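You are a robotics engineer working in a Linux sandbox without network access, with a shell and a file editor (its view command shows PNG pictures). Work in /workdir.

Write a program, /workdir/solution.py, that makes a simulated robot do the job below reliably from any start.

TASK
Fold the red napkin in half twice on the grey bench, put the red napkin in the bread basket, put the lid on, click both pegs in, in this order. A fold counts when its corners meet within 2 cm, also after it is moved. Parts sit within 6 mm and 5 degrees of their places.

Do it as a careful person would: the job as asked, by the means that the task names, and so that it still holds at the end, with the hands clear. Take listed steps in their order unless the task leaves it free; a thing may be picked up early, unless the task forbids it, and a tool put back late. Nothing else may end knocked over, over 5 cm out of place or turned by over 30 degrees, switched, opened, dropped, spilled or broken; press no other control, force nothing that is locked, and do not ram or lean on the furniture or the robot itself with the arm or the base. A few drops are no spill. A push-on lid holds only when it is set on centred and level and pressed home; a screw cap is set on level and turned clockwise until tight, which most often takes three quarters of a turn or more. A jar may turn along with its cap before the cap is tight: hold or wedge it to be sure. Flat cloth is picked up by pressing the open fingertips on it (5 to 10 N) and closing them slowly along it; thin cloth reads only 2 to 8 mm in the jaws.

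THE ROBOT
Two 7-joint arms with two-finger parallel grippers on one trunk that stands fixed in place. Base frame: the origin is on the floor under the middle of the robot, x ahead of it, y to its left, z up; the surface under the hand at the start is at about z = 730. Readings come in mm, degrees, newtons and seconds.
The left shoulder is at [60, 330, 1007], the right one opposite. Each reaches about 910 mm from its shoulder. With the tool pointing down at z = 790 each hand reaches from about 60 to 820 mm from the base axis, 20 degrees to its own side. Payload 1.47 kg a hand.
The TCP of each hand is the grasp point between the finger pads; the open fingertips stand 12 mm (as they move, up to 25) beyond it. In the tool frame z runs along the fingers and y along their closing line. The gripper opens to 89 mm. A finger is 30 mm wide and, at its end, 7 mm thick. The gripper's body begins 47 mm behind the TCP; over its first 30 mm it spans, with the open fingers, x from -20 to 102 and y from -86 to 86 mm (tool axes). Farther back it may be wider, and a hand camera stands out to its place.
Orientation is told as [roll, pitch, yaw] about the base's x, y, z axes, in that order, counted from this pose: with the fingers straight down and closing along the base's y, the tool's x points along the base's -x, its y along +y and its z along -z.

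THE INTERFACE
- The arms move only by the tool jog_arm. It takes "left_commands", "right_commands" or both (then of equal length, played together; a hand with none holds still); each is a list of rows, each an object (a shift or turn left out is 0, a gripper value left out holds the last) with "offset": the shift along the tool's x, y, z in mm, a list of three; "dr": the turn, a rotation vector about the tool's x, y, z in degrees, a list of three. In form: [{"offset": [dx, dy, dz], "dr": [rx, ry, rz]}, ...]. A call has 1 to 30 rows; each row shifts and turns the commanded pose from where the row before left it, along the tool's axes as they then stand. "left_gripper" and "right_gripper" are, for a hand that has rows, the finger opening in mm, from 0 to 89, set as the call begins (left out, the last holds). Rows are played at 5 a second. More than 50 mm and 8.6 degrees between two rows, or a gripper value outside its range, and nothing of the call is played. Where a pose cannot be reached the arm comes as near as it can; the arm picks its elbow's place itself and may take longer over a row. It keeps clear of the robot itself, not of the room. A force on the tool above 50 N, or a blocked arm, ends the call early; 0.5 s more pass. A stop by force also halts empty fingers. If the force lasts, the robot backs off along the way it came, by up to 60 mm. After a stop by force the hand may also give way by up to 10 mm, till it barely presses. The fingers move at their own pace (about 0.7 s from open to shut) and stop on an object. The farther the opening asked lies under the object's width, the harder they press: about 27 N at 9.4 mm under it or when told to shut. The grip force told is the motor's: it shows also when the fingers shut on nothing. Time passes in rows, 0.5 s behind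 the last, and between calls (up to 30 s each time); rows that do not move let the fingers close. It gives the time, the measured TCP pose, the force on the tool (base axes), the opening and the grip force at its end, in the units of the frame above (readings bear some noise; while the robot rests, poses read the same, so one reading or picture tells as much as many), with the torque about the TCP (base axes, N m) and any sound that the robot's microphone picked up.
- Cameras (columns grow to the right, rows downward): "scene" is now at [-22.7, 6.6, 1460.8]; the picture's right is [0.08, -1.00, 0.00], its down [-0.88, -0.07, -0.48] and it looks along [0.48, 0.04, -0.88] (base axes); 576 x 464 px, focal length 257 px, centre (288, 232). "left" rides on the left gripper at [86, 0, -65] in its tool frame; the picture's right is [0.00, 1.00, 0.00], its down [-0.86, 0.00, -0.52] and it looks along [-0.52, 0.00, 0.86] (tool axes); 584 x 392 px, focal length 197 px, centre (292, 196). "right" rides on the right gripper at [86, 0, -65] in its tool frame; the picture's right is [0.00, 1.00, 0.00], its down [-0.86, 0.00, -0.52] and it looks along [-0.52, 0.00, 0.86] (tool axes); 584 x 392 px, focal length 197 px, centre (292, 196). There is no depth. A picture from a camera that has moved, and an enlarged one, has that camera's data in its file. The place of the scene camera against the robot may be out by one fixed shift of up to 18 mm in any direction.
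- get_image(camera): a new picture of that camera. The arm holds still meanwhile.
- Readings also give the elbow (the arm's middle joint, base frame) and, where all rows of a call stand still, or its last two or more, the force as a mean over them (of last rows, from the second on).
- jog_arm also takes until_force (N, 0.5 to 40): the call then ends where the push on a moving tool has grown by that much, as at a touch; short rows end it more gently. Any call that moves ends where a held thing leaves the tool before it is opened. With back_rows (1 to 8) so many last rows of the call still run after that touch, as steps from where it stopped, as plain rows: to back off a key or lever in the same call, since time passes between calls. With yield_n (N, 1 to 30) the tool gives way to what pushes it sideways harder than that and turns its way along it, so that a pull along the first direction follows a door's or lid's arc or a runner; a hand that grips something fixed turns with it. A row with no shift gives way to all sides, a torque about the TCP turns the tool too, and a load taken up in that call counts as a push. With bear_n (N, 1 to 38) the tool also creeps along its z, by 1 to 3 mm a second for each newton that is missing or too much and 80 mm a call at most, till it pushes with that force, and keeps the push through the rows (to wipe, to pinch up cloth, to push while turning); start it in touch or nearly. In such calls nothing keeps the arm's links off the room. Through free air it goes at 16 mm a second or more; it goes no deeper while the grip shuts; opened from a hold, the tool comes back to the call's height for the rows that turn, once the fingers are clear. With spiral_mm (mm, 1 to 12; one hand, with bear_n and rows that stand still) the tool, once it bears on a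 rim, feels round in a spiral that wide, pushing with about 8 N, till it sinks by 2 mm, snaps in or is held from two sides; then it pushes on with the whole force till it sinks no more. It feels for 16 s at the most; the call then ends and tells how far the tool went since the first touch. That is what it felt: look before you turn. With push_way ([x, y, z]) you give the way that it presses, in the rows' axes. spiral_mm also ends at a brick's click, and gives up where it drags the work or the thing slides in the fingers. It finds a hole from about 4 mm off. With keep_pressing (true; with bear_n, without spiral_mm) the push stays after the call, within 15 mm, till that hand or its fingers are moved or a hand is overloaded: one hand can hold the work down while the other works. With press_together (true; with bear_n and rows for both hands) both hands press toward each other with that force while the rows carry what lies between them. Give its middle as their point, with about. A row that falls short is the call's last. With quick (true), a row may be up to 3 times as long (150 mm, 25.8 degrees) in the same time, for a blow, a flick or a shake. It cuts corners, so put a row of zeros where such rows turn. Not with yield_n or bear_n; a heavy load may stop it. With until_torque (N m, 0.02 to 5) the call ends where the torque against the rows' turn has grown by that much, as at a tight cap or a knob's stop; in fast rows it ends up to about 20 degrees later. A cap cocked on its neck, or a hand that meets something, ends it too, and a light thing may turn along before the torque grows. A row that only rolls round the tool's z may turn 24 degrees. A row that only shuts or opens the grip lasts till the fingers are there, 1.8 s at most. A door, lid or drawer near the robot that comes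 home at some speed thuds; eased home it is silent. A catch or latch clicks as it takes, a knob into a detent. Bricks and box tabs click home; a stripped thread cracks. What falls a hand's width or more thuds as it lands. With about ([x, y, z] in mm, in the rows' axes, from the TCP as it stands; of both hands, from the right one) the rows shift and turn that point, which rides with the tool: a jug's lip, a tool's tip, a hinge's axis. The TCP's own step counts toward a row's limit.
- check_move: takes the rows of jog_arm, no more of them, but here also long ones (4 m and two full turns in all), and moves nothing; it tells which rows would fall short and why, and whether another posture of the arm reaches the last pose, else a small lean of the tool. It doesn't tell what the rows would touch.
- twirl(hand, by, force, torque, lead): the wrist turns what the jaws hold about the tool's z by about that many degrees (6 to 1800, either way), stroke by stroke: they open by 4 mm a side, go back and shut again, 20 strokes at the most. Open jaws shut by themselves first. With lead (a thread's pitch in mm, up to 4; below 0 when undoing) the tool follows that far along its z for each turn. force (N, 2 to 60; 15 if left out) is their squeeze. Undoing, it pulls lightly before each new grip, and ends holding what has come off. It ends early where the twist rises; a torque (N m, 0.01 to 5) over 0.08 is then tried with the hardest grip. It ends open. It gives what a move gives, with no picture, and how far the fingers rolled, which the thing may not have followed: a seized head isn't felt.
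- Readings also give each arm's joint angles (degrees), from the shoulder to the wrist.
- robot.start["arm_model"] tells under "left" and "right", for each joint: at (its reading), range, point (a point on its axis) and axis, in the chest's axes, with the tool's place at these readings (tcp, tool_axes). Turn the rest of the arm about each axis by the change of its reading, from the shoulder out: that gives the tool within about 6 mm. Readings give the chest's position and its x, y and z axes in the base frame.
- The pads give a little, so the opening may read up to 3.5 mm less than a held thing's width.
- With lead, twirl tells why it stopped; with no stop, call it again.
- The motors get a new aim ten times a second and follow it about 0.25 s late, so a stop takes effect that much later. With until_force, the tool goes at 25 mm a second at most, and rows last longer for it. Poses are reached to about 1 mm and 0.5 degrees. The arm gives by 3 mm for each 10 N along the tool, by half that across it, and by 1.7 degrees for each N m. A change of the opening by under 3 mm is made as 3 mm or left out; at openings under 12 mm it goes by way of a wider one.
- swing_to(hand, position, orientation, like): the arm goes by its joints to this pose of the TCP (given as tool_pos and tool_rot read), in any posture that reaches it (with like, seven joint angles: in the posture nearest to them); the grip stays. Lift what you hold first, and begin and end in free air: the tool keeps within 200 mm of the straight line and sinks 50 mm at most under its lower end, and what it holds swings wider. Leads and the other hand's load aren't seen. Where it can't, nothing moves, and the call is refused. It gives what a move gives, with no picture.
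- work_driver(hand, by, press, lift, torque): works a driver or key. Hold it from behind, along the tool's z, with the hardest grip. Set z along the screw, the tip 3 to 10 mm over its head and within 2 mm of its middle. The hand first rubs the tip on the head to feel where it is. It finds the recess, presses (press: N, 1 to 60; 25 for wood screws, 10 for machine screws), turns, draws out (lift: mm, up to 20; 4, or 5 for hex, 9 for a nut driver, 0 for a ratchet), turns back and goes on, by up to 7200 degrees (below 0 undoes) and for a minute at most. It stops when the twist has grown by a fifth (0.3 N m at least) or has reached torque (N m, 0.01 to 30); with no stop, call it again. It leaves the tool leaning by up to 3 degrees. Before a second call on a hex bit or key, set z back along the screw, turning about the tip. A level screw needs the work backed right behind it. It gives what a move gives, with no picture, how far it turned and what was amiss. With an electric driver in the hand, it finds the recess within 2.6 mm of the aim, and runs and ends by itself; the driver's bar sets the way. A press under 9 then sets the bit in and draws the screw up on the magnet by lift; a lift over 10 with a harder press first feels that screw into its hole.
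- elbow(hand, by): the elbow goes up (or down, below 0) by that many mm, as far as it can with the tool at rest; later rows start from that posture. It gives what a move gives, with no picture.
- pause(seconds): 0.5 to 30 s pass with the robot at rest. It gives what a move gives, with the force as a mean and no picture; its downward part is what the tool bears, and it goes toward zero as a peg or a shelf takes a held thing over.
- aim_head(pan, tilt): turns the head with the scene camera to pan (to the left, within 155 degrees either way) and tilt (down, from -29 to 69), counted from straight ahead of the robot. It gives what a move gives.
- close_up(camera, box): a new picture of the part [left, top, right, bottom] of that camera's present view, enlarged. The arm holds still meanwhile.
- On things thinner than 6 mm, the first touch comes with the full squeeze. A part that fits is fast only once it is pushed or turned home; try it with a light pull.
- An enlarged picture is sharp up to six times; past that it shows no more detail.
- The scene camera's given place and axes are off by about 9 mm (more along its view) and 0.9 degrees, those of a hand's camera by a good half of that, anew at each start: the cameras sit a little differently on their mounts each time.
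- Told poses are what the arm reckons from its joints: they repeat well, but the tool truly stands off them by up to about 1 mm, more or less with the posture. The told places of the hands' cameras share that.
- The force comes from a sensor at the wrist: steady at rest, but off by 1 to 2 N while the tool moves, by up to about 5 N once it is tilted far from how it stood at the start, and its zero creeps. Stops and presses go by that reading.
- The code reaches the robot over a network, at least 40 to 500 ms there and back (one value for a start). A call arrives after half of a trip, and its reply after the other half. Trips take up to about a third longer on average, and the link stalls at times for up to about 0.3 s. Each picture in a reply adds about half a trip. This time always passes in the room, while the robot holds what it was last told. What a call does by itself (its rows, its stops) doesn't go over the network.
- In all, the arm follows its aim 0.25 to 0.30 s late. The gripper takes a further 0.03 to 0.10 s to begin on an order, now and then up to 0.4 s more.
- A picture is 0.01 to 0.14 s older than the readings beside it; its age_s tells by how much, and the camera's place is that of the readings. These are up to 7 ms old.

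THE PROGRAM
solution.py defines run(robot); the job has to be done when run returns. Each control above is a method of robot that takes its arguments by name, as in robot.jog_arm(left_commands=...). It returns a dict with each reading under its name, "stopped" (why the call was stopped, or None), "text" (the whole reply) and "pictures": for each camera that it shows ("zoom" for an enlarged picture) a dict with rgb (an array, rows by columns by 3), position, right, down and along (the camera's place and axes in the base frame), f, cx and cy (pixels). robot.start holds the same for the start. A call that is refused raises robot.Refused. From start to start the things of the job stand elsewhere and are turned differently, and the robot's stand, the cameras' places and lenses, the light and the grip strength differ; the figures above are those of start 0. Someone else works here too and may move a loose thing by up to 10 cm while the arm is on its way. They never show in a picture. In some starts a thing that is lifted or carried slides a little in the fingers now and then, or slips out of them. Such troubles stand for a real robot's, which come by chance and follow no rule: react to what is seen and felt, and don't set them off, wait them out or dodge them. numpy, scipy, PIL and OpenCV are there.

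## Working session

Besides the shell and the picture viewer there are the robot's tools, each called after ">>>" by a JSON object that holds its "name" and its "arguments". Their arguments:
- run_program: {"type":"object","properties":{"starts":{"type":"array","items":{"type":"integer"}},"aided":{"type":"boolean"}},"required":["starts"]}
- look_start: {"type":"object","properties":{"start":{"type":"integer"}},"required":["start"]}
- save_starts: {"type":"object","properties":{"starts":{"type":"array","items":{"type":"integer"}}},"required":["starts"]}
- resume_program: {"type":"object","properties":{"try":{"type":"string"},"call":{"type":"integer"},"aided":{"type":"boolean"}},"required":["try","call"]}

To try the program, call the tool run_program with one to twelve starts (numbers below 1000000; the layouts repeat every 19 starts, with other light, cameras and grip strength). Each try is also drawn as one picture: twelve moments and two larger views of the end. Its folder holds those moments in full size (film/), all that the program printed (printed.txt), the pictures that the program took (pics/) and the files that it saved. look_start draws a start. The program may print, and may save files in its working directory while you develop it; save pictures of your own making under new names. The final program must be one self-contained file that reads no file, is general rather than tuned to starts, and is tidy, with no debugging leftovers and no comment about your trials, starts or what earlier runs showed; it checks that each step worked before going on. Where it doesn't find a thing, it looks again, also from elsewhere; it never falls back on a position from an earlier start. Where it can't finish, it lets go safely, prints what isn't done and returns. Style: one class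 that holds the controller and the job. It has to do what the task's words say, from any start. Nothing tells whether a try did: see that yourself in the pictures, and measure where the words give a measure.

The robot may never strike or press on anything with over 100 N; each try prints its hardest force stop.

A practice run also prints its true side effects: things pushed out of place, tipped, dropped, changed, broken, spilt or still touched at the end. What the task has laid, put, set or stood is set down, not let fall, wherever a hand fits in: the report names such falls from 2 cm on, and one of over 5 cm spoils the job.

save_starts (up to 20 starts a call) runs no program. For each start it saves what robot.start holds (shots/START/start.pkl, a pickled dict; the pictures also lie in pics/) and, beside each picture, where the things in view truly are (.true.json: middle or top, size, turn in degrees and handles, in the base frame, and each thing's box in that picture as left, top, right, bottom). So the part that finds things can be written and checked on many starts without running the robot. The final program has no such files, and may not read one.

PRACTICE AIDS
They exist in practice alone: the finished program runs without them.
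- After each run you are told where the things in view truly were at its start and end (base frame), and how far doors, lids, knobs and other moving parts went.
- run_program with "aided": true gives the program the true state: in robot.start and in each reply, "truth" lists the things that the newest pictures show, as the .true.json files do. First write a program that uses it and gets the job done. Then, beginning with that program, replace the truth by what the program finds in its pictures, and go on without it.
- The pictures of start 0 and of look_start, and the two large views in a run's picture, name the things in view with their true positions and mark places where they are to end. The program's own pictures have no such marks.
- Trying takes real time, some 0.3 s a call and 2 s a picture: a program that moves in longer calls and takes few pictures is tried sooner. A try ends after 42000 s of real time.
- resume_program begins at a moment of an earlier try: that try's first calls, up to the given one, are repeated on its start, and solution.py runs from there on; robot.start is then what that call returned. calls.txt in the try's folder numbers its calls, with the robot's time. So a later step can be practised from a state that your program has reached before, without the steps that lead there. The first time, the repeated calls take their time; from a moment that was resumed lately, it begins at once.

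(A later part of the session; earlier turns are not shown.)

>>> {"name": "resume_program", "arguments": {"try": "028_start26", "call": 62, "aided": true}}

```text
start 26: the program ran to its end; ended at 156 s after 21 calls; force stops 0; side effects: bread napkin is still touched; picture: runs/029_start26/film.png
truly, at the start (base frame, mm): red napkin middle [433.0, 115.0, 750.0], its own corners [[538.0, 172.0, 735.0], [468.0, 65.0, 731.0], [461.0, 59.0, 758.0], [303.0, 229.0, 731.0]], 31% lying open; grey bench top [525.0, 140.0, 730.0], turned -90.0 degrees; bread basket top [569.0, -302.0, 734.0], turned -31.0 degrees; bread basket middle [569.0, -302.0, 757.0], turned -31.0 degrees; woven basket lid middle [417.0, 485.0, 757.0], turned 6.0 degrees; red lid peg middle [606.0, 457.0, 740.0], turned 66.0 degrees; red lid peg middle [790.0, 425.0, 740.0], turned -79.0 degrees
truly, at the end (base frame, mm): red napkin middle [127.0, -56.0, 756.0], its own corners [[114.0, -67.0, 741.0], [187.0, 32.0, 666.0], [206.0, -73.0, 720.0], [76.0, -83.0, 745.0]], 23% lying open; grey bench top [525.0, 140.0, 730.0], turned -90.0 degrees; bread basket middle [569.0, -302.0, 757.0], turned -31.0 degrees; woven basket lid middle [569.0, -301.0, 792.0], turned -31.0 degrees; red lid peg middle [490.0, 277.0, 741.0], turned 146.0 degrees; red lid peg middle [790.0, 425.0, 740.0], turned -79.0 degrees
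ERR the peg slipped out
```

```bash
cd /workdir; ls; ls src dev; wc -l src/*.py dev/debug.py; tail -30 runs/029_start26/log.txt | cut -c1-260
```

```text
build.sh
dev
lay.py
mont.py
pics
runs
shots
sl.sh
solution.py
src
start0
view
dev:
base.py
cal.py
cal2.py
dat.py
debug.py
e1.py
e10.py
e11.py
e12.py
e13.py
e14.py
e15.py
e16.py
e17.py
e18.py
e19.py
e2.py
e20.py
e3.py
e4.py
e5.py
e6.py
e7.py
e8.py
e9.py
lib.py
mounts.pkl
off.py
r1.py
r2.py
rect.py
s1.py
sill.py
t1.py
t2.py
t3.py
t4.py
t5.py
t6.py
t7.py

src:
a_geometry.py
a_hand.py
b_things.py
d_control.py
e_rigid.py
  208 src/a_geometry.py
   59 src/a_hand.py
  130 src/b_things.py
  280 src/d_control.py
  129 src/e_rigid.py
   43 dev/debug.py
  849 total
#14 142.2 r13.1 main/examine/look/travel jog_ left=12 leftG=40.0
      l [605.9 367.6 850.3] y-90 l[-0.  0.] F[0.2, 0.2, 0.0] o39.6/0 J[-21, 21, 19, 106, -8, 54, 92]
#15 142.2 r1.3 main/examine/look/picture clos camera=left box=[185, 0, 401, 145]
namespace(centre=array([606.5, 455.9, 740.5]), way=array([-0.4, -0.9,  0. ]), whole=np.True_)
cost 114.42787890192113
#16 144.3 r8.0 main/move_peg/take_peg/travel jog_ left=6 leftG=38.0
      l [611.3 465.8 757.9] y-113 l[ 0. -0.] F[0.5, 0.0, 0.0] o39.6/0 J[-30, 34, 18, 104, -14, 44, 62]
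#17 146.0 r6.4 main/move_peg/take_peg jog_ left=5 until_force=8
      l [610.3 466.2 730.3] y-113 l[ 0. -0.] F[0.0, 0.2, 0.0] o39.6/0 J[-29, 37, 17, 104, -15, 41, 63]
#18 147.3 r5.8 main/move_peg/take_peg/hold jog_ left=1 leftG=0.0
      l [610.4 466.2 730.5] y-114 l[ 0. -0.] F[0.3, 0.0, 0.1] o20.9/28 J[-30, 37, 17, 104, -15, 41, 62]
#19 148.6 r6.0 main/move_peg/take_peg jog_ left=3
      l [610.  465.6 775.6] y-114 l[-0. -0.] F[0.1, 0.1, -0.5] o20.9/28 J[-30, 32, 18, 104, -13, 46, 61]
#20 154.2 r32.6 main/move_peg/travel jog_ left=29
      l [457.2 116.2 819.6] y59 l[0. 0.] F[-0.1, 0.1, 0.0] o0.0/23 J[-36, 17, 66, 130, -22, 46, -76]
      > heard: thud
      > stopped in row 26 (left hand): the held thing left the tool; the commanded pose is now the measured one
#21 155.7 r7.0 main/move_peg/travel jog_ left=4
      l [444.4  91.7 744.6] y45 l[0. 0.] F[0.5, 0.4, 0.4] o0.0/23 J[-22, 29, 53, 130, -39, 39, -76]
Traceback (most recent call last):
  File "solution.py", line 847, in run
    try: main(job)
         ~~~~^^^^^
  File "solution.py", line 869, in main
    job.move_peg(peg, job.free_spot(['left'], 70, lambda xy: np.hypot(xy[:, 0] - 450, xy[:, 1] - 100), [peg]))
    ~~~~~~~~~~~~^^^^^^^^^^^^^^^^^^^^^^^^^^^^^^^^^^^^^^^^^^^^^^^^^^^^^^^^^^^^^^^^^^^^^^^^^^^^^^^^^^^^^^^^^^^^^^
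  File "solution.py", line 783, in move_peg
    raise RuntimeError('the peg slipped out')
RuntimeError: the peg slipped out
```

```bash
cd /workdir; cat src/a_geometry.py src/a_hand.py
```

```text
"""Fold the napkin twice, lay it in the bread basket, put the lid on and click both pegs in."""
from types import SimpleNamespace

import cv2
import numpy as np
from scipy import ndimage, spatial
from scipy.optimize import least_squares
from scipy.spatial.transform import Rotation

# The robot (mm). Hand poses are those of the tip of the closed fingers.
HANDS = ('left', 'right')
SIDE = {'left': 1, 'right': -1}
SHOULDER = {'left': np.array([60., 330, 1007]), 'right': np.array([60., -330, 1007])}
TIP = 25.
ARM_REACH, WRIST_BACK, WRIST_ASIDE = 634., 272., 76.
TOOL_DOWN = np.diag([-1., 1, -1])
CAMERA_PLACE = np.array([86.4, 0, -89.7])
CAMERA_AXES = np.array([[0, -.8562, -.5166], [1, 0, 0], [0, -.5166, .8562]])
CAMERA_TILT = 31.1
PAD_HALF, PAD_SHORT = 15., 13.
FREE_ROWS = 0.15
UP = np.array([0., 0, 1])

# The bench and the things on it (mm).
BENCH_Z, BENCH_DEPTH, BENCH_HALF = 730., 600., 640.
SILL_OUT, SILL_LOW, SILL_HIGH = 40., 895., 985.
HOLE_OUT, BASKET_HOLE, LID_HOLE = 145., 4.5, 6.7
BLOCK_TOP, TAB_TOP, KNOB_TOP, RACK_TOP = 34., 5., 54., 25.
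PEG_RADIUS, PEG_LENGTH, PIN_LENGTH = 10.5, 46., 22.
KNOB_GRIP, PIN_GRIP, HEAD_GRIP = 34., 19., 14.


# ---------------------------------------------------------------- geometry

def vec(*parts):
    return np.array(parts, float)


def norm(v):
    return float(np.linalg.norm(v))


def unit(v):
    return np.asarray(v, float) / max(norm(v), 1e-9)


def at(p, height=0.):
    """The point that lies so high over the bench at p."""
    return vec(p[0], p[1], BENCH_Z + height)


def heading(degrees):
    return vec(np.cos(np.radians(degrees)), np.sin(np.radians(degrees)), 0)


def bearing(v):
    return float(np.degrees(np.arctan2(v[1], v[0])))


def across(v):
    return vec(-v[1], v[0], 0)


def wrap(degrees, period=360.):
    return (degrees + period / 2) % period - period / 2


def spin(degrees):
    """The matrix of a rotation vector given in degrees."""
    return Rotation.from_rotvec(np.radians(degrees)).as_matrix()


def tool_axes(yaw, lean=(0, 0, 0)):
    """Tool axes for a yaw and a lean; the lean is the way, in degrees, that the fingers point."""
    return spin(-across(lean)) @ spin(UP * yaw) @ TOOL_DOWN


def yaw_and_lean(axes):
    z = axes[:, 2]
    lean = unit(vec(z[0], z[1], 0)) * np.degrees(np.arccos(np.clip(-z[2], -1, 1)))
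    return bearing(-(spin(across(lean)) @ axes)[:, 0]), lean


def tip_rise(opening):
    """How far the fingertips draw back as the jaws open."""
    return 55 * (1 - np.sqrt(1 - (max(opening / 2 - 8.5, 0) / 55) ** 2))


# ---------------------------------------------------------------- pictures

def make_view(picture, mount=None):
    """A picture with its camera, corrected by the mount error (shift and turn, camera axes)."""
    axes = np.column_stack([picture[k] for k in ('right', 'down', 'along')]).astype(float)
    place = np.array(picture['position'], float)
    if mount is not None:
        place, axes = place + axes @ mount[:3], axes @ spin(mount[3:])
    return SimpleNamespace(rgb=np.asarray(picture['rgb']), place=place, axes=axes, f=picture['f'],
                           centre=vec(picture['cx'], picture['cy']))


def project(view, points):
    d = (np.asarray(points, float) - view.place) @ view.axes
    return view.centre + view.f * d[..., :2] / np.maximum(d[..., 2:], 1e-6)


def lift_to(view, point, height):
    """Where the sight line through a point meets the level so high over the bench."""
    ray = np.asarray(point, float) - view.place
    return view.place + ray * (BENCH_Z + height - view.place[2]) / ray[..., 2:]


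def make_grid(centre, half, step):
    """A map of the bench: rows run along x, columns along y."""
    half = np.broadcast_to(half, 2)
    x, y = (centre[k] + np.arange(-half[k], half[k] + step / 2, step) for k in (0, 1))
    return SimpleNamespace(origin=vec(x[0], y[0]), step=step, shape=(len(x), len(y)),
                           xy=np.stack(np.meshgrid(x, y, indexing='ij'), -1))


def cells(grid, points):
    """Row and column of points on a map."""
    return (np.asarray(points, float)[..., :2] - grid.origin) / grid.step


def sample(grid, image, points, order=1):
    return ndimage.map_coordinates(image, np.moveaxis(cells(grid, points), -1, 0), order=order, mode='nearest')


def top_view(view, grid, height=0.):
    """The picture laid on a level, and the part of that map that it shows clear of the fingers."""
    z = np.broadcast_to(BENCH_Z + np.asarray(height, float), grid.shape)
    uv = project(view, np.dstack([grid.xy, z]))
    rows, columns = view.rgb.shape[:2]
    seen = ((uv[..., 0] > 1) & (uv[..., 0] < columns - 1) & (uv[..., 1] > 1)
            & (uv[..., 1] < min(rows - 1, view.centre[1] + FREE_ROWS * view.f)))
    uv = np.clip(uv - .5, -9, 9999).astype(np.float32)
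    return cv2.remap(view.rgb, uv[..., 0], uv[..., 1], cv2.INTER_LINEAR).astype(np.float32), seen


def disc(radius):
    size = 2 * max(int(round(radius)), 1) + 1
    return cv2.getStructuringElement(cv2.MORPH_ELLIPSE, (size, size))


def morph(mask, operation, radius):
    return cv2.morphologyEx(mask.astype(np.uint8), operation, disc(radius)) > 0


def blobs(mask):
    """The connected parts of a mask, largest first."""
    labels, count = ndimage.label(mask)
    sizes = np.bincount(labels.ravel())[1:]
    return [labels == k + 1 for k in np.argsort(-sizes)[:min(count, 25)]]


def pad_edges(opening):
    """The far edge and the end of each finger pad, with a point on the pad (camera axes)."""
    edges = []
    for y in (-opening / 2, opening / 2):
        middle = (0, y, -PAD_SHORT - 20)
        edges.append([(-PAD_HALF, y, -PAD_SHORT - 5), (-PAD_HALF, y, -PAD_SHORT - 36), middle])
        edges.append([(4 - PAD_HALF, y, -PAD_SHORT), (PAD_HALF - 4, y, -PAD_SHORT), middle])
    return (np.array(edges) - CAMERA_PLACE) @ CAMERA_AXES


def trace_edge(grey, start, end, inside):
    """Points of the straight outline of a dark pad that runs near the line from start to end."""
    normal = across(unit(end - start))[:2]
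    normal *= -np.sign(normal @ (inside - start))
    along, offsets = np.linspace(0, 1, 41), np.arange(-60, 60.1, .5)
    points = start + along[:, None, None] * (end - start) + offsets[None, :, None] * normal
    profile = ndimage.map_coordinates(grey, [points[..., 1] - .5, points[..., 0] - .5], order=1, mode='nearest')
    slope = np.gradient(profile, axis=1)
    plain = np.roll(ndimage.maximum_filter1d(abs(slope), 24, axis=1), 22, axis=1) < 1.5
    votes = np.clip(slope / (profile + 12), 0, .03) * plain
    best, track = -1, None
    for slant in range(-20, 21):
        shifts = np.round((along - .5) * slant).astype(int)
        score = ndimage.gaussian_filter(np.mean([np.roll(v, -s) for v, s in zip(votes, shifts)], 0), 1.)[16:-16]
        if score.max() > best:
            best, track = score.max(), 16 + score.argmax() + shifts
    found = []
    for row, guess in enumerate(track):
        k = guess - 4 + slope[row, guess - 4:guess + 5].argmax()
        before, peak, after = slope[row, k - 1:k + 2]
        if peak > max(.5, before, after):
            found.append(points[row, k] + normal * .25 * (before - after) / (before - 2 * peak + after))
    return np.reshape(found, (-1, 2))


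def fit_mount(view, opening):
    """The error of a hand camera's mount from the open fingers in its picture, and the fit's miss in pixels."""
    def pixels(points, mount):
        d = (points - mount[:3]) @ spin(mount[3:])
        return view.centre + view.f * d[..., :2] / d[..., 2:]

    def misses(mount):
        lines = pixels(edges, mount)
        parts = [(found - a) @ across(unit(b - a))[:2] for (a, b, _), found in zip(lines, traced)]
        return np.concatenate(parts + [mount[:3] * .07, mount[3:] * .7])

    edges = pad_edges(opening)
    grey = ndimage.gaussian_filter(view.rgb.mean(2), 1.)
    traced = [trace_edge(grey, *line) for line in pixels(edges, np.zeros(6))]
    if min(len(found) for found in traced) < 20:
        return np.zeros(6), np.inf
    fit = least_squares(misses, np.zeros(6), loss='soft_l1', f_scale=.3)
    return fit.x, float(np.percentile(abs(fit.fun[:-6]), 70))


# ---------------------------------------------------------------- the hand's shape and reach

def make_pose(tip, yaw, lean=(0, 0, 0)):
    return SimpleNamespace(tip=vec(*tip), yaw=float(yaw), lean=vec(*lean), axes=tool_axes(yaw, lean))


def shifted(pose, shift):
    return make_pose(pose.tip + shift, pose.yaw, pose.lean)


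def between(a, b, share):
    return make_pose(a.tip + share * (b.tip - a.tip), a.yaw + share * (b.yaw - a.yaw), a.lean + share * (b.lean - a.lean))


def outward(hand, point):
    return unit(at(point) - at(SHOULDER[hand]))


def wrist_yaw(hand, point, yaw):
    """The same yaw, counted the way that the wrist can roll to it, and its distance from mid range."""
    middle = bearing(outward(hand, point)) + 180
    return middle + wrap(yaw - middle), abs(wrap(yaw - middle))


def overreach(hand, pose):
    """How far beyond the arm's reach a pose lies (below 0: within)."""
    z, arm = pose.axes[:, 2], pose.tip - SHOULDER[hand]
    return norm(arm - WRIST_BACK * z - WRIST_ASIDE * unit(arm - z * (arm @ z))) - ARM_REACH


def fingertips(pose, opening):
    """The corners of both fingertips."""
    corners = [(x, side * y, -tip_rise(opening)) for x in (-PAD_HALF, PAD_HALF) for side in (-1, 1)
               for y in (opening / 2, opening / 2 + 7)]
    return pose.tip + np.array(corners) @ pose.axes.T


def hull(pose, opening):
    """Points on the outside of a hand."""
    links = [(x, side * (52 + .39 * opening) * share, z) for x in (-20, 20) for side in (-1, 1)
             for z, share in ((-40, .7), (-72, 1), (-105, 1))]
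    camera = [(x, y, z) for x in (65, 102) for y in (-25, 25) for z in (-72, -115)]
    box = [(-77, y, z) for y in (-30, 30) for z in (-115, -145, -175)]
    body = [(*(50 * heading(a)[:2]), z) for a in range(0, 360, 45) for z in range(-120, -330, -40)]
    return np.vstack([fingertips(pose, opening), pose.tip + np.array(links + camera + box + body) @ pose.axes.T])


def box_distance(points, centre, yaw, half, rounding=0.):
    """The distance of points from a box that lies on the bench (below 0: inside)."""
    d = (np.asarray(points, float)[..., :2] - centre[:2]) @ np.column_stack([heading(yaw), heading(yaw + 90)])[:2]
    q = abs(d) - vec(*half) + rounding
    return np.linalg.norm(np.maximum(q, 0), axis=-1) + np.minimum(q.max(-1), 0) - rounding


def weave_distance(points, thing):
    return np.minimum(box_distance(points, thing.centre, thing.yaw, (thing.half, thing.half), 35),
                      box_distance(points, thing.centre, thing.yaw, (HOLE_OUT + 14, 17)))
```

```bash
cd /workdir; cat src/b_things.py
```

```text
# ---------------------------------------------------------------- finding the rigid things

def colours(image, seen):
    """Masks of the job's materials on a map, judged against the grey of the bench."""
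    smooth = cv2.GaussianBlur(image, (0, 0), .8)
    pixels = smooth[seen] if seen.any() else smooth.reshape(-1, 3)
    grey = pixels[(np.ptp(pixels, axis=1) < .25 * pixels.max(1)) & (pixels.max(1) > 35)]
    tint = np.median(grey / grey.mean(1, keepdims=True), 0) if len(grey) > 200 else np.ones(3)
    r, g, b = np.moveaxis(smooth / tint, -1, 0)
    strength, hue = (r - b) / (r + g + b + 15), (g - b) / np.maximum(r - b, 1)
    return SimpleNamespace(
        strength=strength, hue=hue, light=(r + g + b) / 3, red=r,
        napkin=seen & (strength > .09) & (hue < .16),
        peg=seen & (strength > .2) & (hue > .17) & (hue < .33),
        wood=seen & (strength > .09) & (hue > .29) & (hue < .49),
        straw=seen & (strength > .055) & (hue >= .49))


def find_wall(views):
    """The x at which the bench ends at the brighter wall."""
    grid = make_grid((880, 0), (240, 560), 2.)
    rises = []
    for view in views:
        image, seen = top_view(view, grid)
        light = np.log(image.mean(2) + 10)
        light[~seen] = np.nan
        rise = light[3:] - light[:-3]
        rises.append(np.where(np.isfinite(rise).sum(1) > 60, np.nanmedian(np.c_[rise, np.zeros(len(rise))], 1), 0))
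    rise = np.mean(rises, 0)
    if rise.max() < .08:
        return None
    first = int(np.argmax(rise > min(.6 * rise.max(), .15)))
    return float(grid.origin[0] + grid.step * (first + rise[first:first + 4].argmax() + 1.5))


def find_weave(view, grid):
    """Middle and turn (by quarters) of the big woven squares that a picture shows."""
    image, seen = top_view(view, grid, 35.)
    straw = ndimage.gaussian_filter(colours(image, seen).straw.astype(float), 5 / grid.step) > .3
    found = []
    for blob in blobs(morph(ndimage.binary_fill_holes(straw), cv2.MORPH_OPEN, 30 / grid.step)):
        if blob.sum() * grid.step ** 2 > 170 ** 2:
            middle, sides, turn = cv2.minAreaRect(grid.xy[blob].astype(np.float32))
            found.append(SimpleNamespace(centre=at(middle), yaw=turn, whole=min(sides) > 225))
    return found


def find_holes(view, near, height, radius, reach):
    """Round holes in wood within reach of a point, at a known height, as (score, point), best first."""
    grid = make_grid(near, reach, .7)
    image, seen = top_view(view, grid, height)
    look = colours(image, seen)
    wood = morph(look.wood, cv2.MORPH_OPEN, 2).astype(np.float32)
    span = np.arange(-int((radius + 6) / grid.step), int((radius + 6) / grid.step) + 1) * grid.step
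    distance = np.hypot(*np.meshgrid(span, span))

    def ring(values, inner, outer):
        weight = np.clip(np.minimum(distance - inner, outer - distance) / grid.step + .5, 0, 1)
        return cv2.filter2D(values.astype(np.float32), -1, (weight / weight.sum()).astype(np.float32))

    red = np.log(look.red + 8)
    step = ring(red, radius, radius + 1.8) - ring(red, radius - 1.8, radius)
    score = ndimage.gaussian_filter(step, .7) * (ring(wood, radius + 1.5, radius + 5) > .55)
    peaks = np.argwhere((score == ndimage.maximum_filter(score, 21)) & (score > .1))
    found = []
    for i, j in peaks:
        patch = np.maximum(score[max(i - 2, 0):i + 3, max(j - 2, 0):j + 3] - .75 * score[i, j], 0)
        middle = vec(max(i - 2, 0), max(j - 2, 0)) + ndimage.center_of_mass(patch)
        found.append((float(score[i, j]), at(grid.origin + middle * grid.step, height)))
    return sorted(found, key=lambda hole: -hole[0])


def find_hole_pair(view, near, height, radius):
    """Middle and turn of the two peg holes of the lid or the basket."""
    holes = find_holes(view, near, height, radius, HOLE_OUT + 60)[:8]
    pairs = [(min(s, t), p, q) for k, (s, p) in enumerate(holes) for t, q in holes[:k]
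             if abs(norm(p - q) - 2 * HOLE_OUT) < 4.5 and norm((p + q)[:2] / 2 - near[:2]) < 70]
    if not pairs:
        return None
    _, p, q = max(pairs, key=lambda pair: pair[0])
    return SimpleNamespace(centre=at((p + q) / 2), yaw=bearing(p - q), holes=[p, q])


def has_knob(view, centre):
    """Whether the woven square at centre is the lid."""
    grid = make_grid(centre, 130, 1.5)
    wood = colours(*top_view(view, grid, KNOB_TOP)).wood & (np.linalg.norm(grid.xy - centre[:2], axis=-1) < 60)
    return morph(wood, cv2.MORPH_OPEN, 7 / grid.step).any()


def find_racks(view, grid):
    """Middle and turn of whatever looks like the pale wooden peg rack."""
    look = colours(*top_view(view, grid, RACK_TOP))
    straw = ndimage.binary_fill_holes(look.straw & (look.strength > .08))
    racks = []
    for blob in blobs(morph(straw, cv2.MORPH_OPEN, 6 / grid.step)):
        middle, (length, width), turn = cv2.minAreaRect(grid.xy[blob].astype(np.float32))
        if 75 < max(length, width) < 125 and 20 < min(length, width) < 55:
            racks.append(SimpleNamespace(centre=at(middle), yaw=turn + 90 * (width > length)))
    return racks


def find_napkin(view, grid):
    """Points of the napkin, wherever it lies."""
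    red = morph(colours(*top_view(view, grid, 10.)).napkin, cv2.MORPH_CLOSE, 6 / grid.step)
    parts = blobs(morph(red, cv2.MORPH_OPEN, 5 / grid.step))
    return grid.xy[parts[0]][::5] if parts else np.zeros((0, 2))


def find_pegs(view, grid):
    """The lying pegs on a map: middle, way from head to pin, and whether all of the peg shows."""
    look = colours(*top_view(view, grid, PEG_RADIUS))
    rim = (look.strength > .13) & (look.hue > .15) & (look.hue < .36)
    pegs = []
    for head in blobs(morph(look.peg, cv2.MORPH_OPEN, 4 / grid.step)):
        if not 130 < head.sum() * grid.step ** 2 < 1300:
            continue
        middle = grid.xy[head].mean(0)
        labels, _ = ndimage.label(head | (rim & (np.linalg.norm(grid.xy - middle, axis=-1) < 40)))
        points = grid.xy[labels == labels[head][0]]
        way = np.linalg.eigh(np.cov(points.T))[1][:, 1]
        along = (points - points.mean(0)) @ way
        way, along = (way, along) if np.mean(along ** 3) > 0 else (-way, -along)
        low, high = np.percentile(along, [.5, 99.8])
        whole = abs(high - low - PEG_LENGTH) < 7
        centre = points.mean(0) + way * (low + high) / 2 if whole else middle
        pegs.append(SimpleNamespace(centre=at(centre, PEG_RADIUS), way=vec(*way, 0), whole=whole))
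    return pegs
```

```bash
cd /workdir; cat src/d_control.py
```

```text
class Job:
    """The controller and the job. A step that goes wrong raises RuntimeError and is tried again."""

    def __init__(self, robot):
        self.robot = robot
        self.state = dict(robot.start)
        self.mount = {}
        self.wall = None
        self.lid = self.basket = self.rack = None
        self.pegs = []
        self.heap = None

    # ------------------------------------------------------------ moving

    def pose(self, hand):
        axes = Rotation.from_euler('xyz', self.state[hand + '_tool_rot'], degrees=True).as_matrix() @ TOOL_DOWN
        tip = vec(*self.state[hand + '_tool_pos']) + TIP * axes[:, 2]
        yaw, lean = yaw_and_lean(axes)
        rolled = bearing(outward(hand, tip)) + 180 + SIDE[hand] * self.state[hand + '_joint angles'][6]
        return make_pose(tip, rolled + wrap(yaw - rolled), lean)

    def opening(self, hand):
        return self.state[hand + '_opening']

    def force(self, hand):
        return vec(*self.state[hand + '_ft_force'])

    def wall_overlap(self, pose, opening):
        """How far a hand would stand in the safety margin of the wall and its sill (below 0: clear)."""
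        if self.wall is None:
            return 0.
        points = hull(pose, opening)
        limit = np.select([points[:, 2] < SILL_LOW, points[:, 2] < SILL_HIGH], [-8, -SILL_OUT - 10], 10)
        return float(np.max(points[:, 0] - self.wall - limit))

    def aim(self, hand, tip, yaw, opening=0, uneven=40.):
        """A pose at tip that leans as little as reach and wall allow, and at most by uneven toward one finger."""
        pose, closing = make_pose(tip, wrist_yaw(hand, tip, yaw)[0]), heading(yaw + 90)
        for _ in range(60):
            if overreach(hand, pose) > 0:
                lean = pose.lean + outward(hand, tip)
            elif self.wall_overlap(pose, opening) > 0:
                lean = pose.lean + vec(1, 0, 0)
            else:
                break
            lean -= closing * (lean @ closing - np.clip(lean @ closing, -uneven, uneven))
            pose = make_pose(tip, pose.yaw, lean * min(1, 40 / max(norm(lean), 1)))
        return pose

    def strain(self, hand, pose, opening, but=()):
        """What speaks against a pose: 0 if it is upright, in easy reach and clear of everything."""
        points = hull(pose, opening)
        low = points[points[:, 2] < BENCH_Z + 62]
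        room = self.clearance(low, but).min() if len(low) else 99
        roll = wrist_yaw(hand, pose.tip, pose.yaw)[1]
        beyond = max(overreach(hand, pose), self.wall_overlap(pose, opening), BENCH_Z + 6 - points[8:, 2].min())
        return .5 * norm(pose.lean) + 6 * max(0, 6 - room) + max(0, roll - 150) + 100 * (roll > 170) + 100 * (beyond > 3)

    def hover(self, hand, pose, height, opening):
        """A pose over the given one, drawn toward the robot as far as reach and wall ask."""
        pose = shifted(pose, UP * height)
        while overreach(hand, pose) > 0:
            pose = shifted(pose, -3 * outward(hand, pose.tip))
        return shifted(pose, vec(-max(0, self.wall_overlap(pose, opening)), 0, 0))

    def jog(self, rows, grip=None, **options):
        """Play rows for one or both hands. Gives the reason of a stop, if any."""
        arguments = {hand + '_commands': hand_rows for hand, hand_rows in rows.items()}
        for hand in rows if grip is not None else ():
            arguments[hand + '_gripper'] = float(grip[hand] if isinstance(grip, dict) else grip)
        self.state.update(self.robot.jog_arm(**arguments, **options))
        stopped = self.state['stopped'] or ''
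        if 'blocked' in stopped or 'passed its limit' in stopped:
            raise RuntimeError(stopped)
        return stopped

    def hold(self, hands, rows=1, grip=None, **options):
        """Stand still, while the fingers move or the hands bear down."""
        return self.jog({hand: [{'offset': [0, 0, 0]}] * rows for hand in hands}, grip, **options)

    def move(self, ways, step=45., grip=None, settle=0, **options):
        """Take one or both hands through their poses together. Gives the reason of a stop, if any."""
        ways = {hand: [self.pose(hand)] + (way if isinstance(way, list) else [way]) for hand, way in ways.items()}
        rows = {hand: [] for hand in ways}
        for leg in range(len(next(iter(ways.values()))) - 1):
            ends = {hand: way[leg:leg + 2] for hand, way in ways.items()}
            count = 1 + int(max(max(norm(b.tip - a.tip) / step, np.hypot(b.yaw - a.yaw, norm(b.lean - a.lean)) / 8)
                                for a, b in ends.values()))
            for hand, (a, b) in ends.items():
                poses = [between(a, b, k / count) for k in range(count + 1)]
                for p, q in zip(poses, poses[1:]):
                    shift = q.tip - p.tip - TIP * (q.axes[:, 2] - p.axes[:, 2])
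                    turn = Rotation.from_matrix(p.axes.T @ q.axes).as_rotvec()
                    rows[hand].append({'offset': (p.axes.T @ shift).tolist(), 'dr': np.degrees(turn).tolist()})
        rows = {hand: hand_rows + [{'offset': [0, 0, 0]}] * settle for hand, hand_rows in rows.items()}
        for first in range(0, len(next(iter(rows.values()))), 30):
            stopped = self.jog({hand: hand_rows[first:first + 30] for hand, hand_rows in rows.items()}, grip, **options)
            if stopped:
                return stopped
        return ''

    def go(self, ways, step=45., grip=None, settle=0, within=8.):
        """Move, and make sure that the hands arrive."""
        goals = {hand: way[-1] if isinstance(way, list) else way for hand, way in ways.items()}
        for _ in range(3):
            stopped = self.move(ways, step, grip, settle)
            if not stopped and all(norm(self.pose(hand).tip - goal.tip) < within for hand, goal in goals.items()):
                return
            ways = self.remaining(ways) if stopped else goals
        raise RuntimeError('a hand does not get to its place')

    def remaining(self, ways):
        """What is left of the ways after a stop."""
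        hand, way = next(iter(ways.items()))
        if not isinstance(way, list):
            return ways
        tip = self.pose(hand).tip
        detours = [norm(tip - a.tip) + norm(b.tip - tip) - norm(b.tip - a.tip) for a, b in zip(way, way[1:])]
        passed = next((k + 1 for k, detour in enumerate(detours) if detour < 2), 0)
        return {hand: way[passed:] for hand, way in ways.items()}

    def route(self, hand, goal, opening, height=110.):
        """The way up from the bench, across, and down to a pose."""
        start = self.pose(hand)
        return [self.hover(hand, pose, max(0, BENCH_Z + height - pose.tip[2]), opening) for pose in (start, goal)] + [goal]

    def travel(self, goals, grip=None, height=110., settle=0):
        """Bring hands to their poses over the things on the bench."""
        widest = {hand: max(self.opening(hand), (grip[hand] if isinstance(grip, dict) else grip) or 0) for hand in goals}
        self.go({hand: self.route(hand, goal, widest[hand], height) for hand, goal in goals.items()}, grip=grip, settle=settle)

    def rest_pose(self, hand):
        return make_pose((400, SIDE[hand] * 440, 1010), 180 + SIDE[hand] * 90)

    def rest(self, *hands):
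        """Bring hands out of the way, each to its own side."""
        goals = {hand: self.rest_pose(hand) for hand in hands}
        goals = {hand: goal for hand, goal in goals.items() if norm(self.pose(hand).tip - goal.tip) > 20}
        if goals:
            self.travel(goals)

    def make_room(self, hand, point):
        """Send the other hand away if it stands near where this one is to work."""
        other = HANDS[hand == 'left']
        if SIDE[hand] * (min(point[1], self.pose(hand).tip[1], key=lambda y: SIDE[hand] * y) - self.pose(other).tip[1]) < 330:
            self.rest(other)

    def straighten(self, hand):
        """Give an arm its plain elbow-up posture, high over the bench."""
        now = self.pose(hand)
        place = vec(380, SIDE[hand] * 330, 1080)
        self.go({hand: [make_pose((min(now.tip[0], 450), now.tip[1], max(now.tip[2], 1000)), now.yaw, now.lean),
                        make_pose(place, now.yaw)]}, within=40.)
        self.state.update(self.robot.swing_to(hand=hand, position=(place + UP * TIP).tolist(),
                                              orientation=[0, 0, 180 + SIDE[hand] * 20], like=[5, -10, 0, 120, 0, 70, 0]))

    # ------------------------------------------------------------ looking

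    def picture(self, hand, centre=None, half=None):
        """A picture by a hand's camera; with centre and half, enlarged to that part of the bench."""
        if centre is None:
            return make_view(self.robot.get_image(camera=hand)['pictures'][hand], self.mount[hand])
        pose, lens = self.pose(hand), self.lens[hand]
        camera = SimpleNamespace(place=pose.tip + pose.axes @ CAMERA_PLACE, axes=pose.axes @ CAMERA_AXES, f=lens.f, centre=lens.centre)
        uv = project(camera, [centre + half * heading(a) for a in range(0, 360, 30)])
        size = vec(*lens.rgb.shape[1::-1])
        low, high = np.clip(uv.min(0), 0, size), np.clip(uv.max(0), 0, size)
        span = size * np.clip(((high - low) / size).max(), 1 / 6, 1)
        low = np.clip((low + high - span) / 2, 0, size - span)
        reply = self.robot.close_up(camera=hand, box=[int(round(v)) for v in (*low, *(low + span))])
        return make_view(reply['pictures']['zoom'], self.mount[hand])

    def viewpoint(self, hand, centre, distance, yaw=None, pitch=13.):
        """A pose that has the camera so far over centre, or as near to that as is safe."""
        yaw = 180 + SIDE[hand] * 90 if yaw is None else yaw
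        lean = -heading(yaw) * pitch
        tip = centre + UP * distance - tool_axes(yaw, lean) @ CAMERA_PLACE
        return self.hover(hand, make_pose(tip, wrist_yaw(hand, tip, yaw)[0], lean), 0, 89)

    def look(self, hand, centre, half, distance, yaw=None, pitch=13., grip=None):
        goal = self.viewpoint(hand, centre, distance, yaw, pitch)
        self.make_room(hand, goal.tip)
        self.travel({hand: goal}, grip, settle=2)
        return self.picture(hand, centre, half)

    def calibrate(self):
        """Find how each hand camera truly sits, from the open fingers in its picture."""
        self.lens = {hand: make_view(self.robot.get_image(camera=hand)['pictures'][hand]) for hand in HANDS}
        if min(self.opening(hand) for hand in HANDS) < 88:
            self.hold(HANDS, 4, grip=89)
        for hand in HANDS:
            (u, v), f, fits = self.lens[hand].centre, self.lens[hand].f, []
            for _ in range(5):
                box = [int(u - .57 * f), int(v - .03 * f), int(u + .57 * f), int(v + .73 * f)]
                fits.append(fit_mount(make_view(self.robot.close_up(camera=hand, box=box)['pictures']['zoom']), self.opening(hand)))
                if fits[-1][1] < .3:
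                    break
                self.go({hand: shifted(self.pose(hand), vec(-25, SIDE[hand] * 40, 10))}, settle=2)
            mount, miss = min(fits, key=lambda fit: fit[1])
            self.mount[hand] = mount if miss < .5 else np.zeros(6)

    def bench_grid(self, step=2.):
        return make_grid((self.wall - BENCH_DEPTH / 2, 0), (BENCH_DEPTH / 2 - 4, BENCH_HALF + 120), step)

    def survey(self, shift=0.):
        """Map the bench from high above: wall, lid, basket, rack, pegs and napkin."""
        high = lambda hand, y: make_pose((440 + shift, y + shift, 1130), 180 + SIDE[hand] * 90)
        self.travel({'left': high('left', 540), 'right': high('right', -480)}, settle=2)
        views = [self.picture(hand) for hand in HANDS]
        self.travel({'left': high('left', 130)}, settle=2)
        views.append(self.picture('left'))
        self.wall = find_wall(views) or self.wall
        if self.wall is None:
            raise RuntimeError('the far edge of the bench is not seen')
        grid = self.bench_grid()
        sightings = [(view, weave) for view in views for weave in find_weave(view, grid)]
        sightings.sort(key=lambda pair: (not pair[1].whole, norm(at(pair[0].place) - pair[1].centre)))
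        found = {}
        for view, weave in sightings:
            if all(norm(weave.centre - other.centre) > 150 for other in found.values()):
                found.setdefault('lid' if has_knob(view, weave.centre) else 'basket', weave)
        if len(found) < 2:
            raise RuntimeError('the lid or the basket is not seen')
        self.lid = SimpleNamespace(**vars(found['lid']), half=129., level=TAB_TOP, hole=LID_HOLE)
        self.basket = SimpleNamespace(**vars(found['basket']), half=123., level=BLOCK_TOP, hole=BASKET_HOLE)
        racks = [(view, rack) for view in views for rack in find_racks(view, grid)
                 if min(weave_distance(rack.centre, thing) for thing in (self.lid, self.basket)) > 10]
        if racks:
            self.rack = min(racks, key=lambda pair: norm(at(pair[0].place) - pair[1].centre))[1]
        self.pegs = []
        for view in views:
            self.note_pegs(view, grid, forget=False)
        self.heap = max((find_napkin(view, grid) for view in views), key=len)

    def note_pegs(self, view, grid, forget=True):
        """Enter the pegs that a picture shows in the map, and strike out those that it shows to be gone."""
        found = [peg for peg in find_pegs(view, grid) if self.wall - BENCH_DEPTH < peg.centre[0] < self.wall]
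        if forget:
            shown = ndimage.binary_erosion(top_view(view, grid)[1], iterations=int(12 / grid.step)).astype(float)
            self.pegs = [peg for peg in self.pegs if not sample(grid, shown, [peg.centre], 0)[0]]
        for peg in found:
            twins = [other for other in self.pegs if norm(other.centre - peg.centre) < 18]
            if peg.whole or not twins:
                self.pegs = [other for other in self.pegs if all(other is not twin for twin in twins)] + [peg]
        return found

    def locate(self, hand, thing):
        """Measure the lid or the basket by its two holes."""
        for shift in ((0, 0, 0), (30, 0, 0), (-30, 30, 0)):
            view = self.look(hand, at(thing.centre + shift, thing.level), 195, 390)
            pair = find_hole_pair(view, thing.centre, thing.level, thing.hole)
            if pair:
                vars(thing).update(vars(pair))
                return view
            weaves = find_weave(self.picture(hand), make_grid(thing.centre, 300, 2.))
            if weaves:
                thing.centre = min((weave.centre for weave in weaves), key=lambda centre: norm(centre - thing.centre))
        raise RuntimeError('the holes of the lid or the basket are not seen')

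    def clearance(self, points, but=()):
        """The distance of points from the things on the bench."""
        distances = [weave_distance(points, thing) for thing in (self.lid, self.basket) if all(thing is not b for b in but)]
        distances += [box_distance(points, peg.centre, bearing(peg.way), (PEG_LENGTH / 2, PEG_RADIUS), 5)
                      for peg in self.pegs if all(peg is not b for b in but)]
        if self.rack:
            distances.append(box_distance(points, self.rack.centre, self.rack.yaw, (46, 17)))
        return np.min(distances, 0)

    def free_spot(self, hands, room, cost, but=(), edge=None, back=110.):
        """The cheapest place within easy reach that has so much room around it, or None."""
        xy = self.bench_grid(5.).xy.reshape(-1, 2)
        fits = (self.clearance(xy, but) > room) & (xy[:, 0] > self.wall - BENCH_DEPTH + (edge or room))
        fits &= (xy[:, 0] < self.wall - back) & (abs(xy[:, 1]) < BENCH_HALF - (edge or room) * .6)
        for hand in hands:
            fits &= abs(np.linalg.norm(xy - SHOULDER[hand][:2], axis=1) - 450) < 225
        if self.heap is not None and len(self.heap):
            fits[fits] = spatial.cKDTree(self.heap).query(xy[fits])[0] > room
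        return at(xy[fits][np.argmin(cost(xy[fits]))]) if fits.any() else None
```

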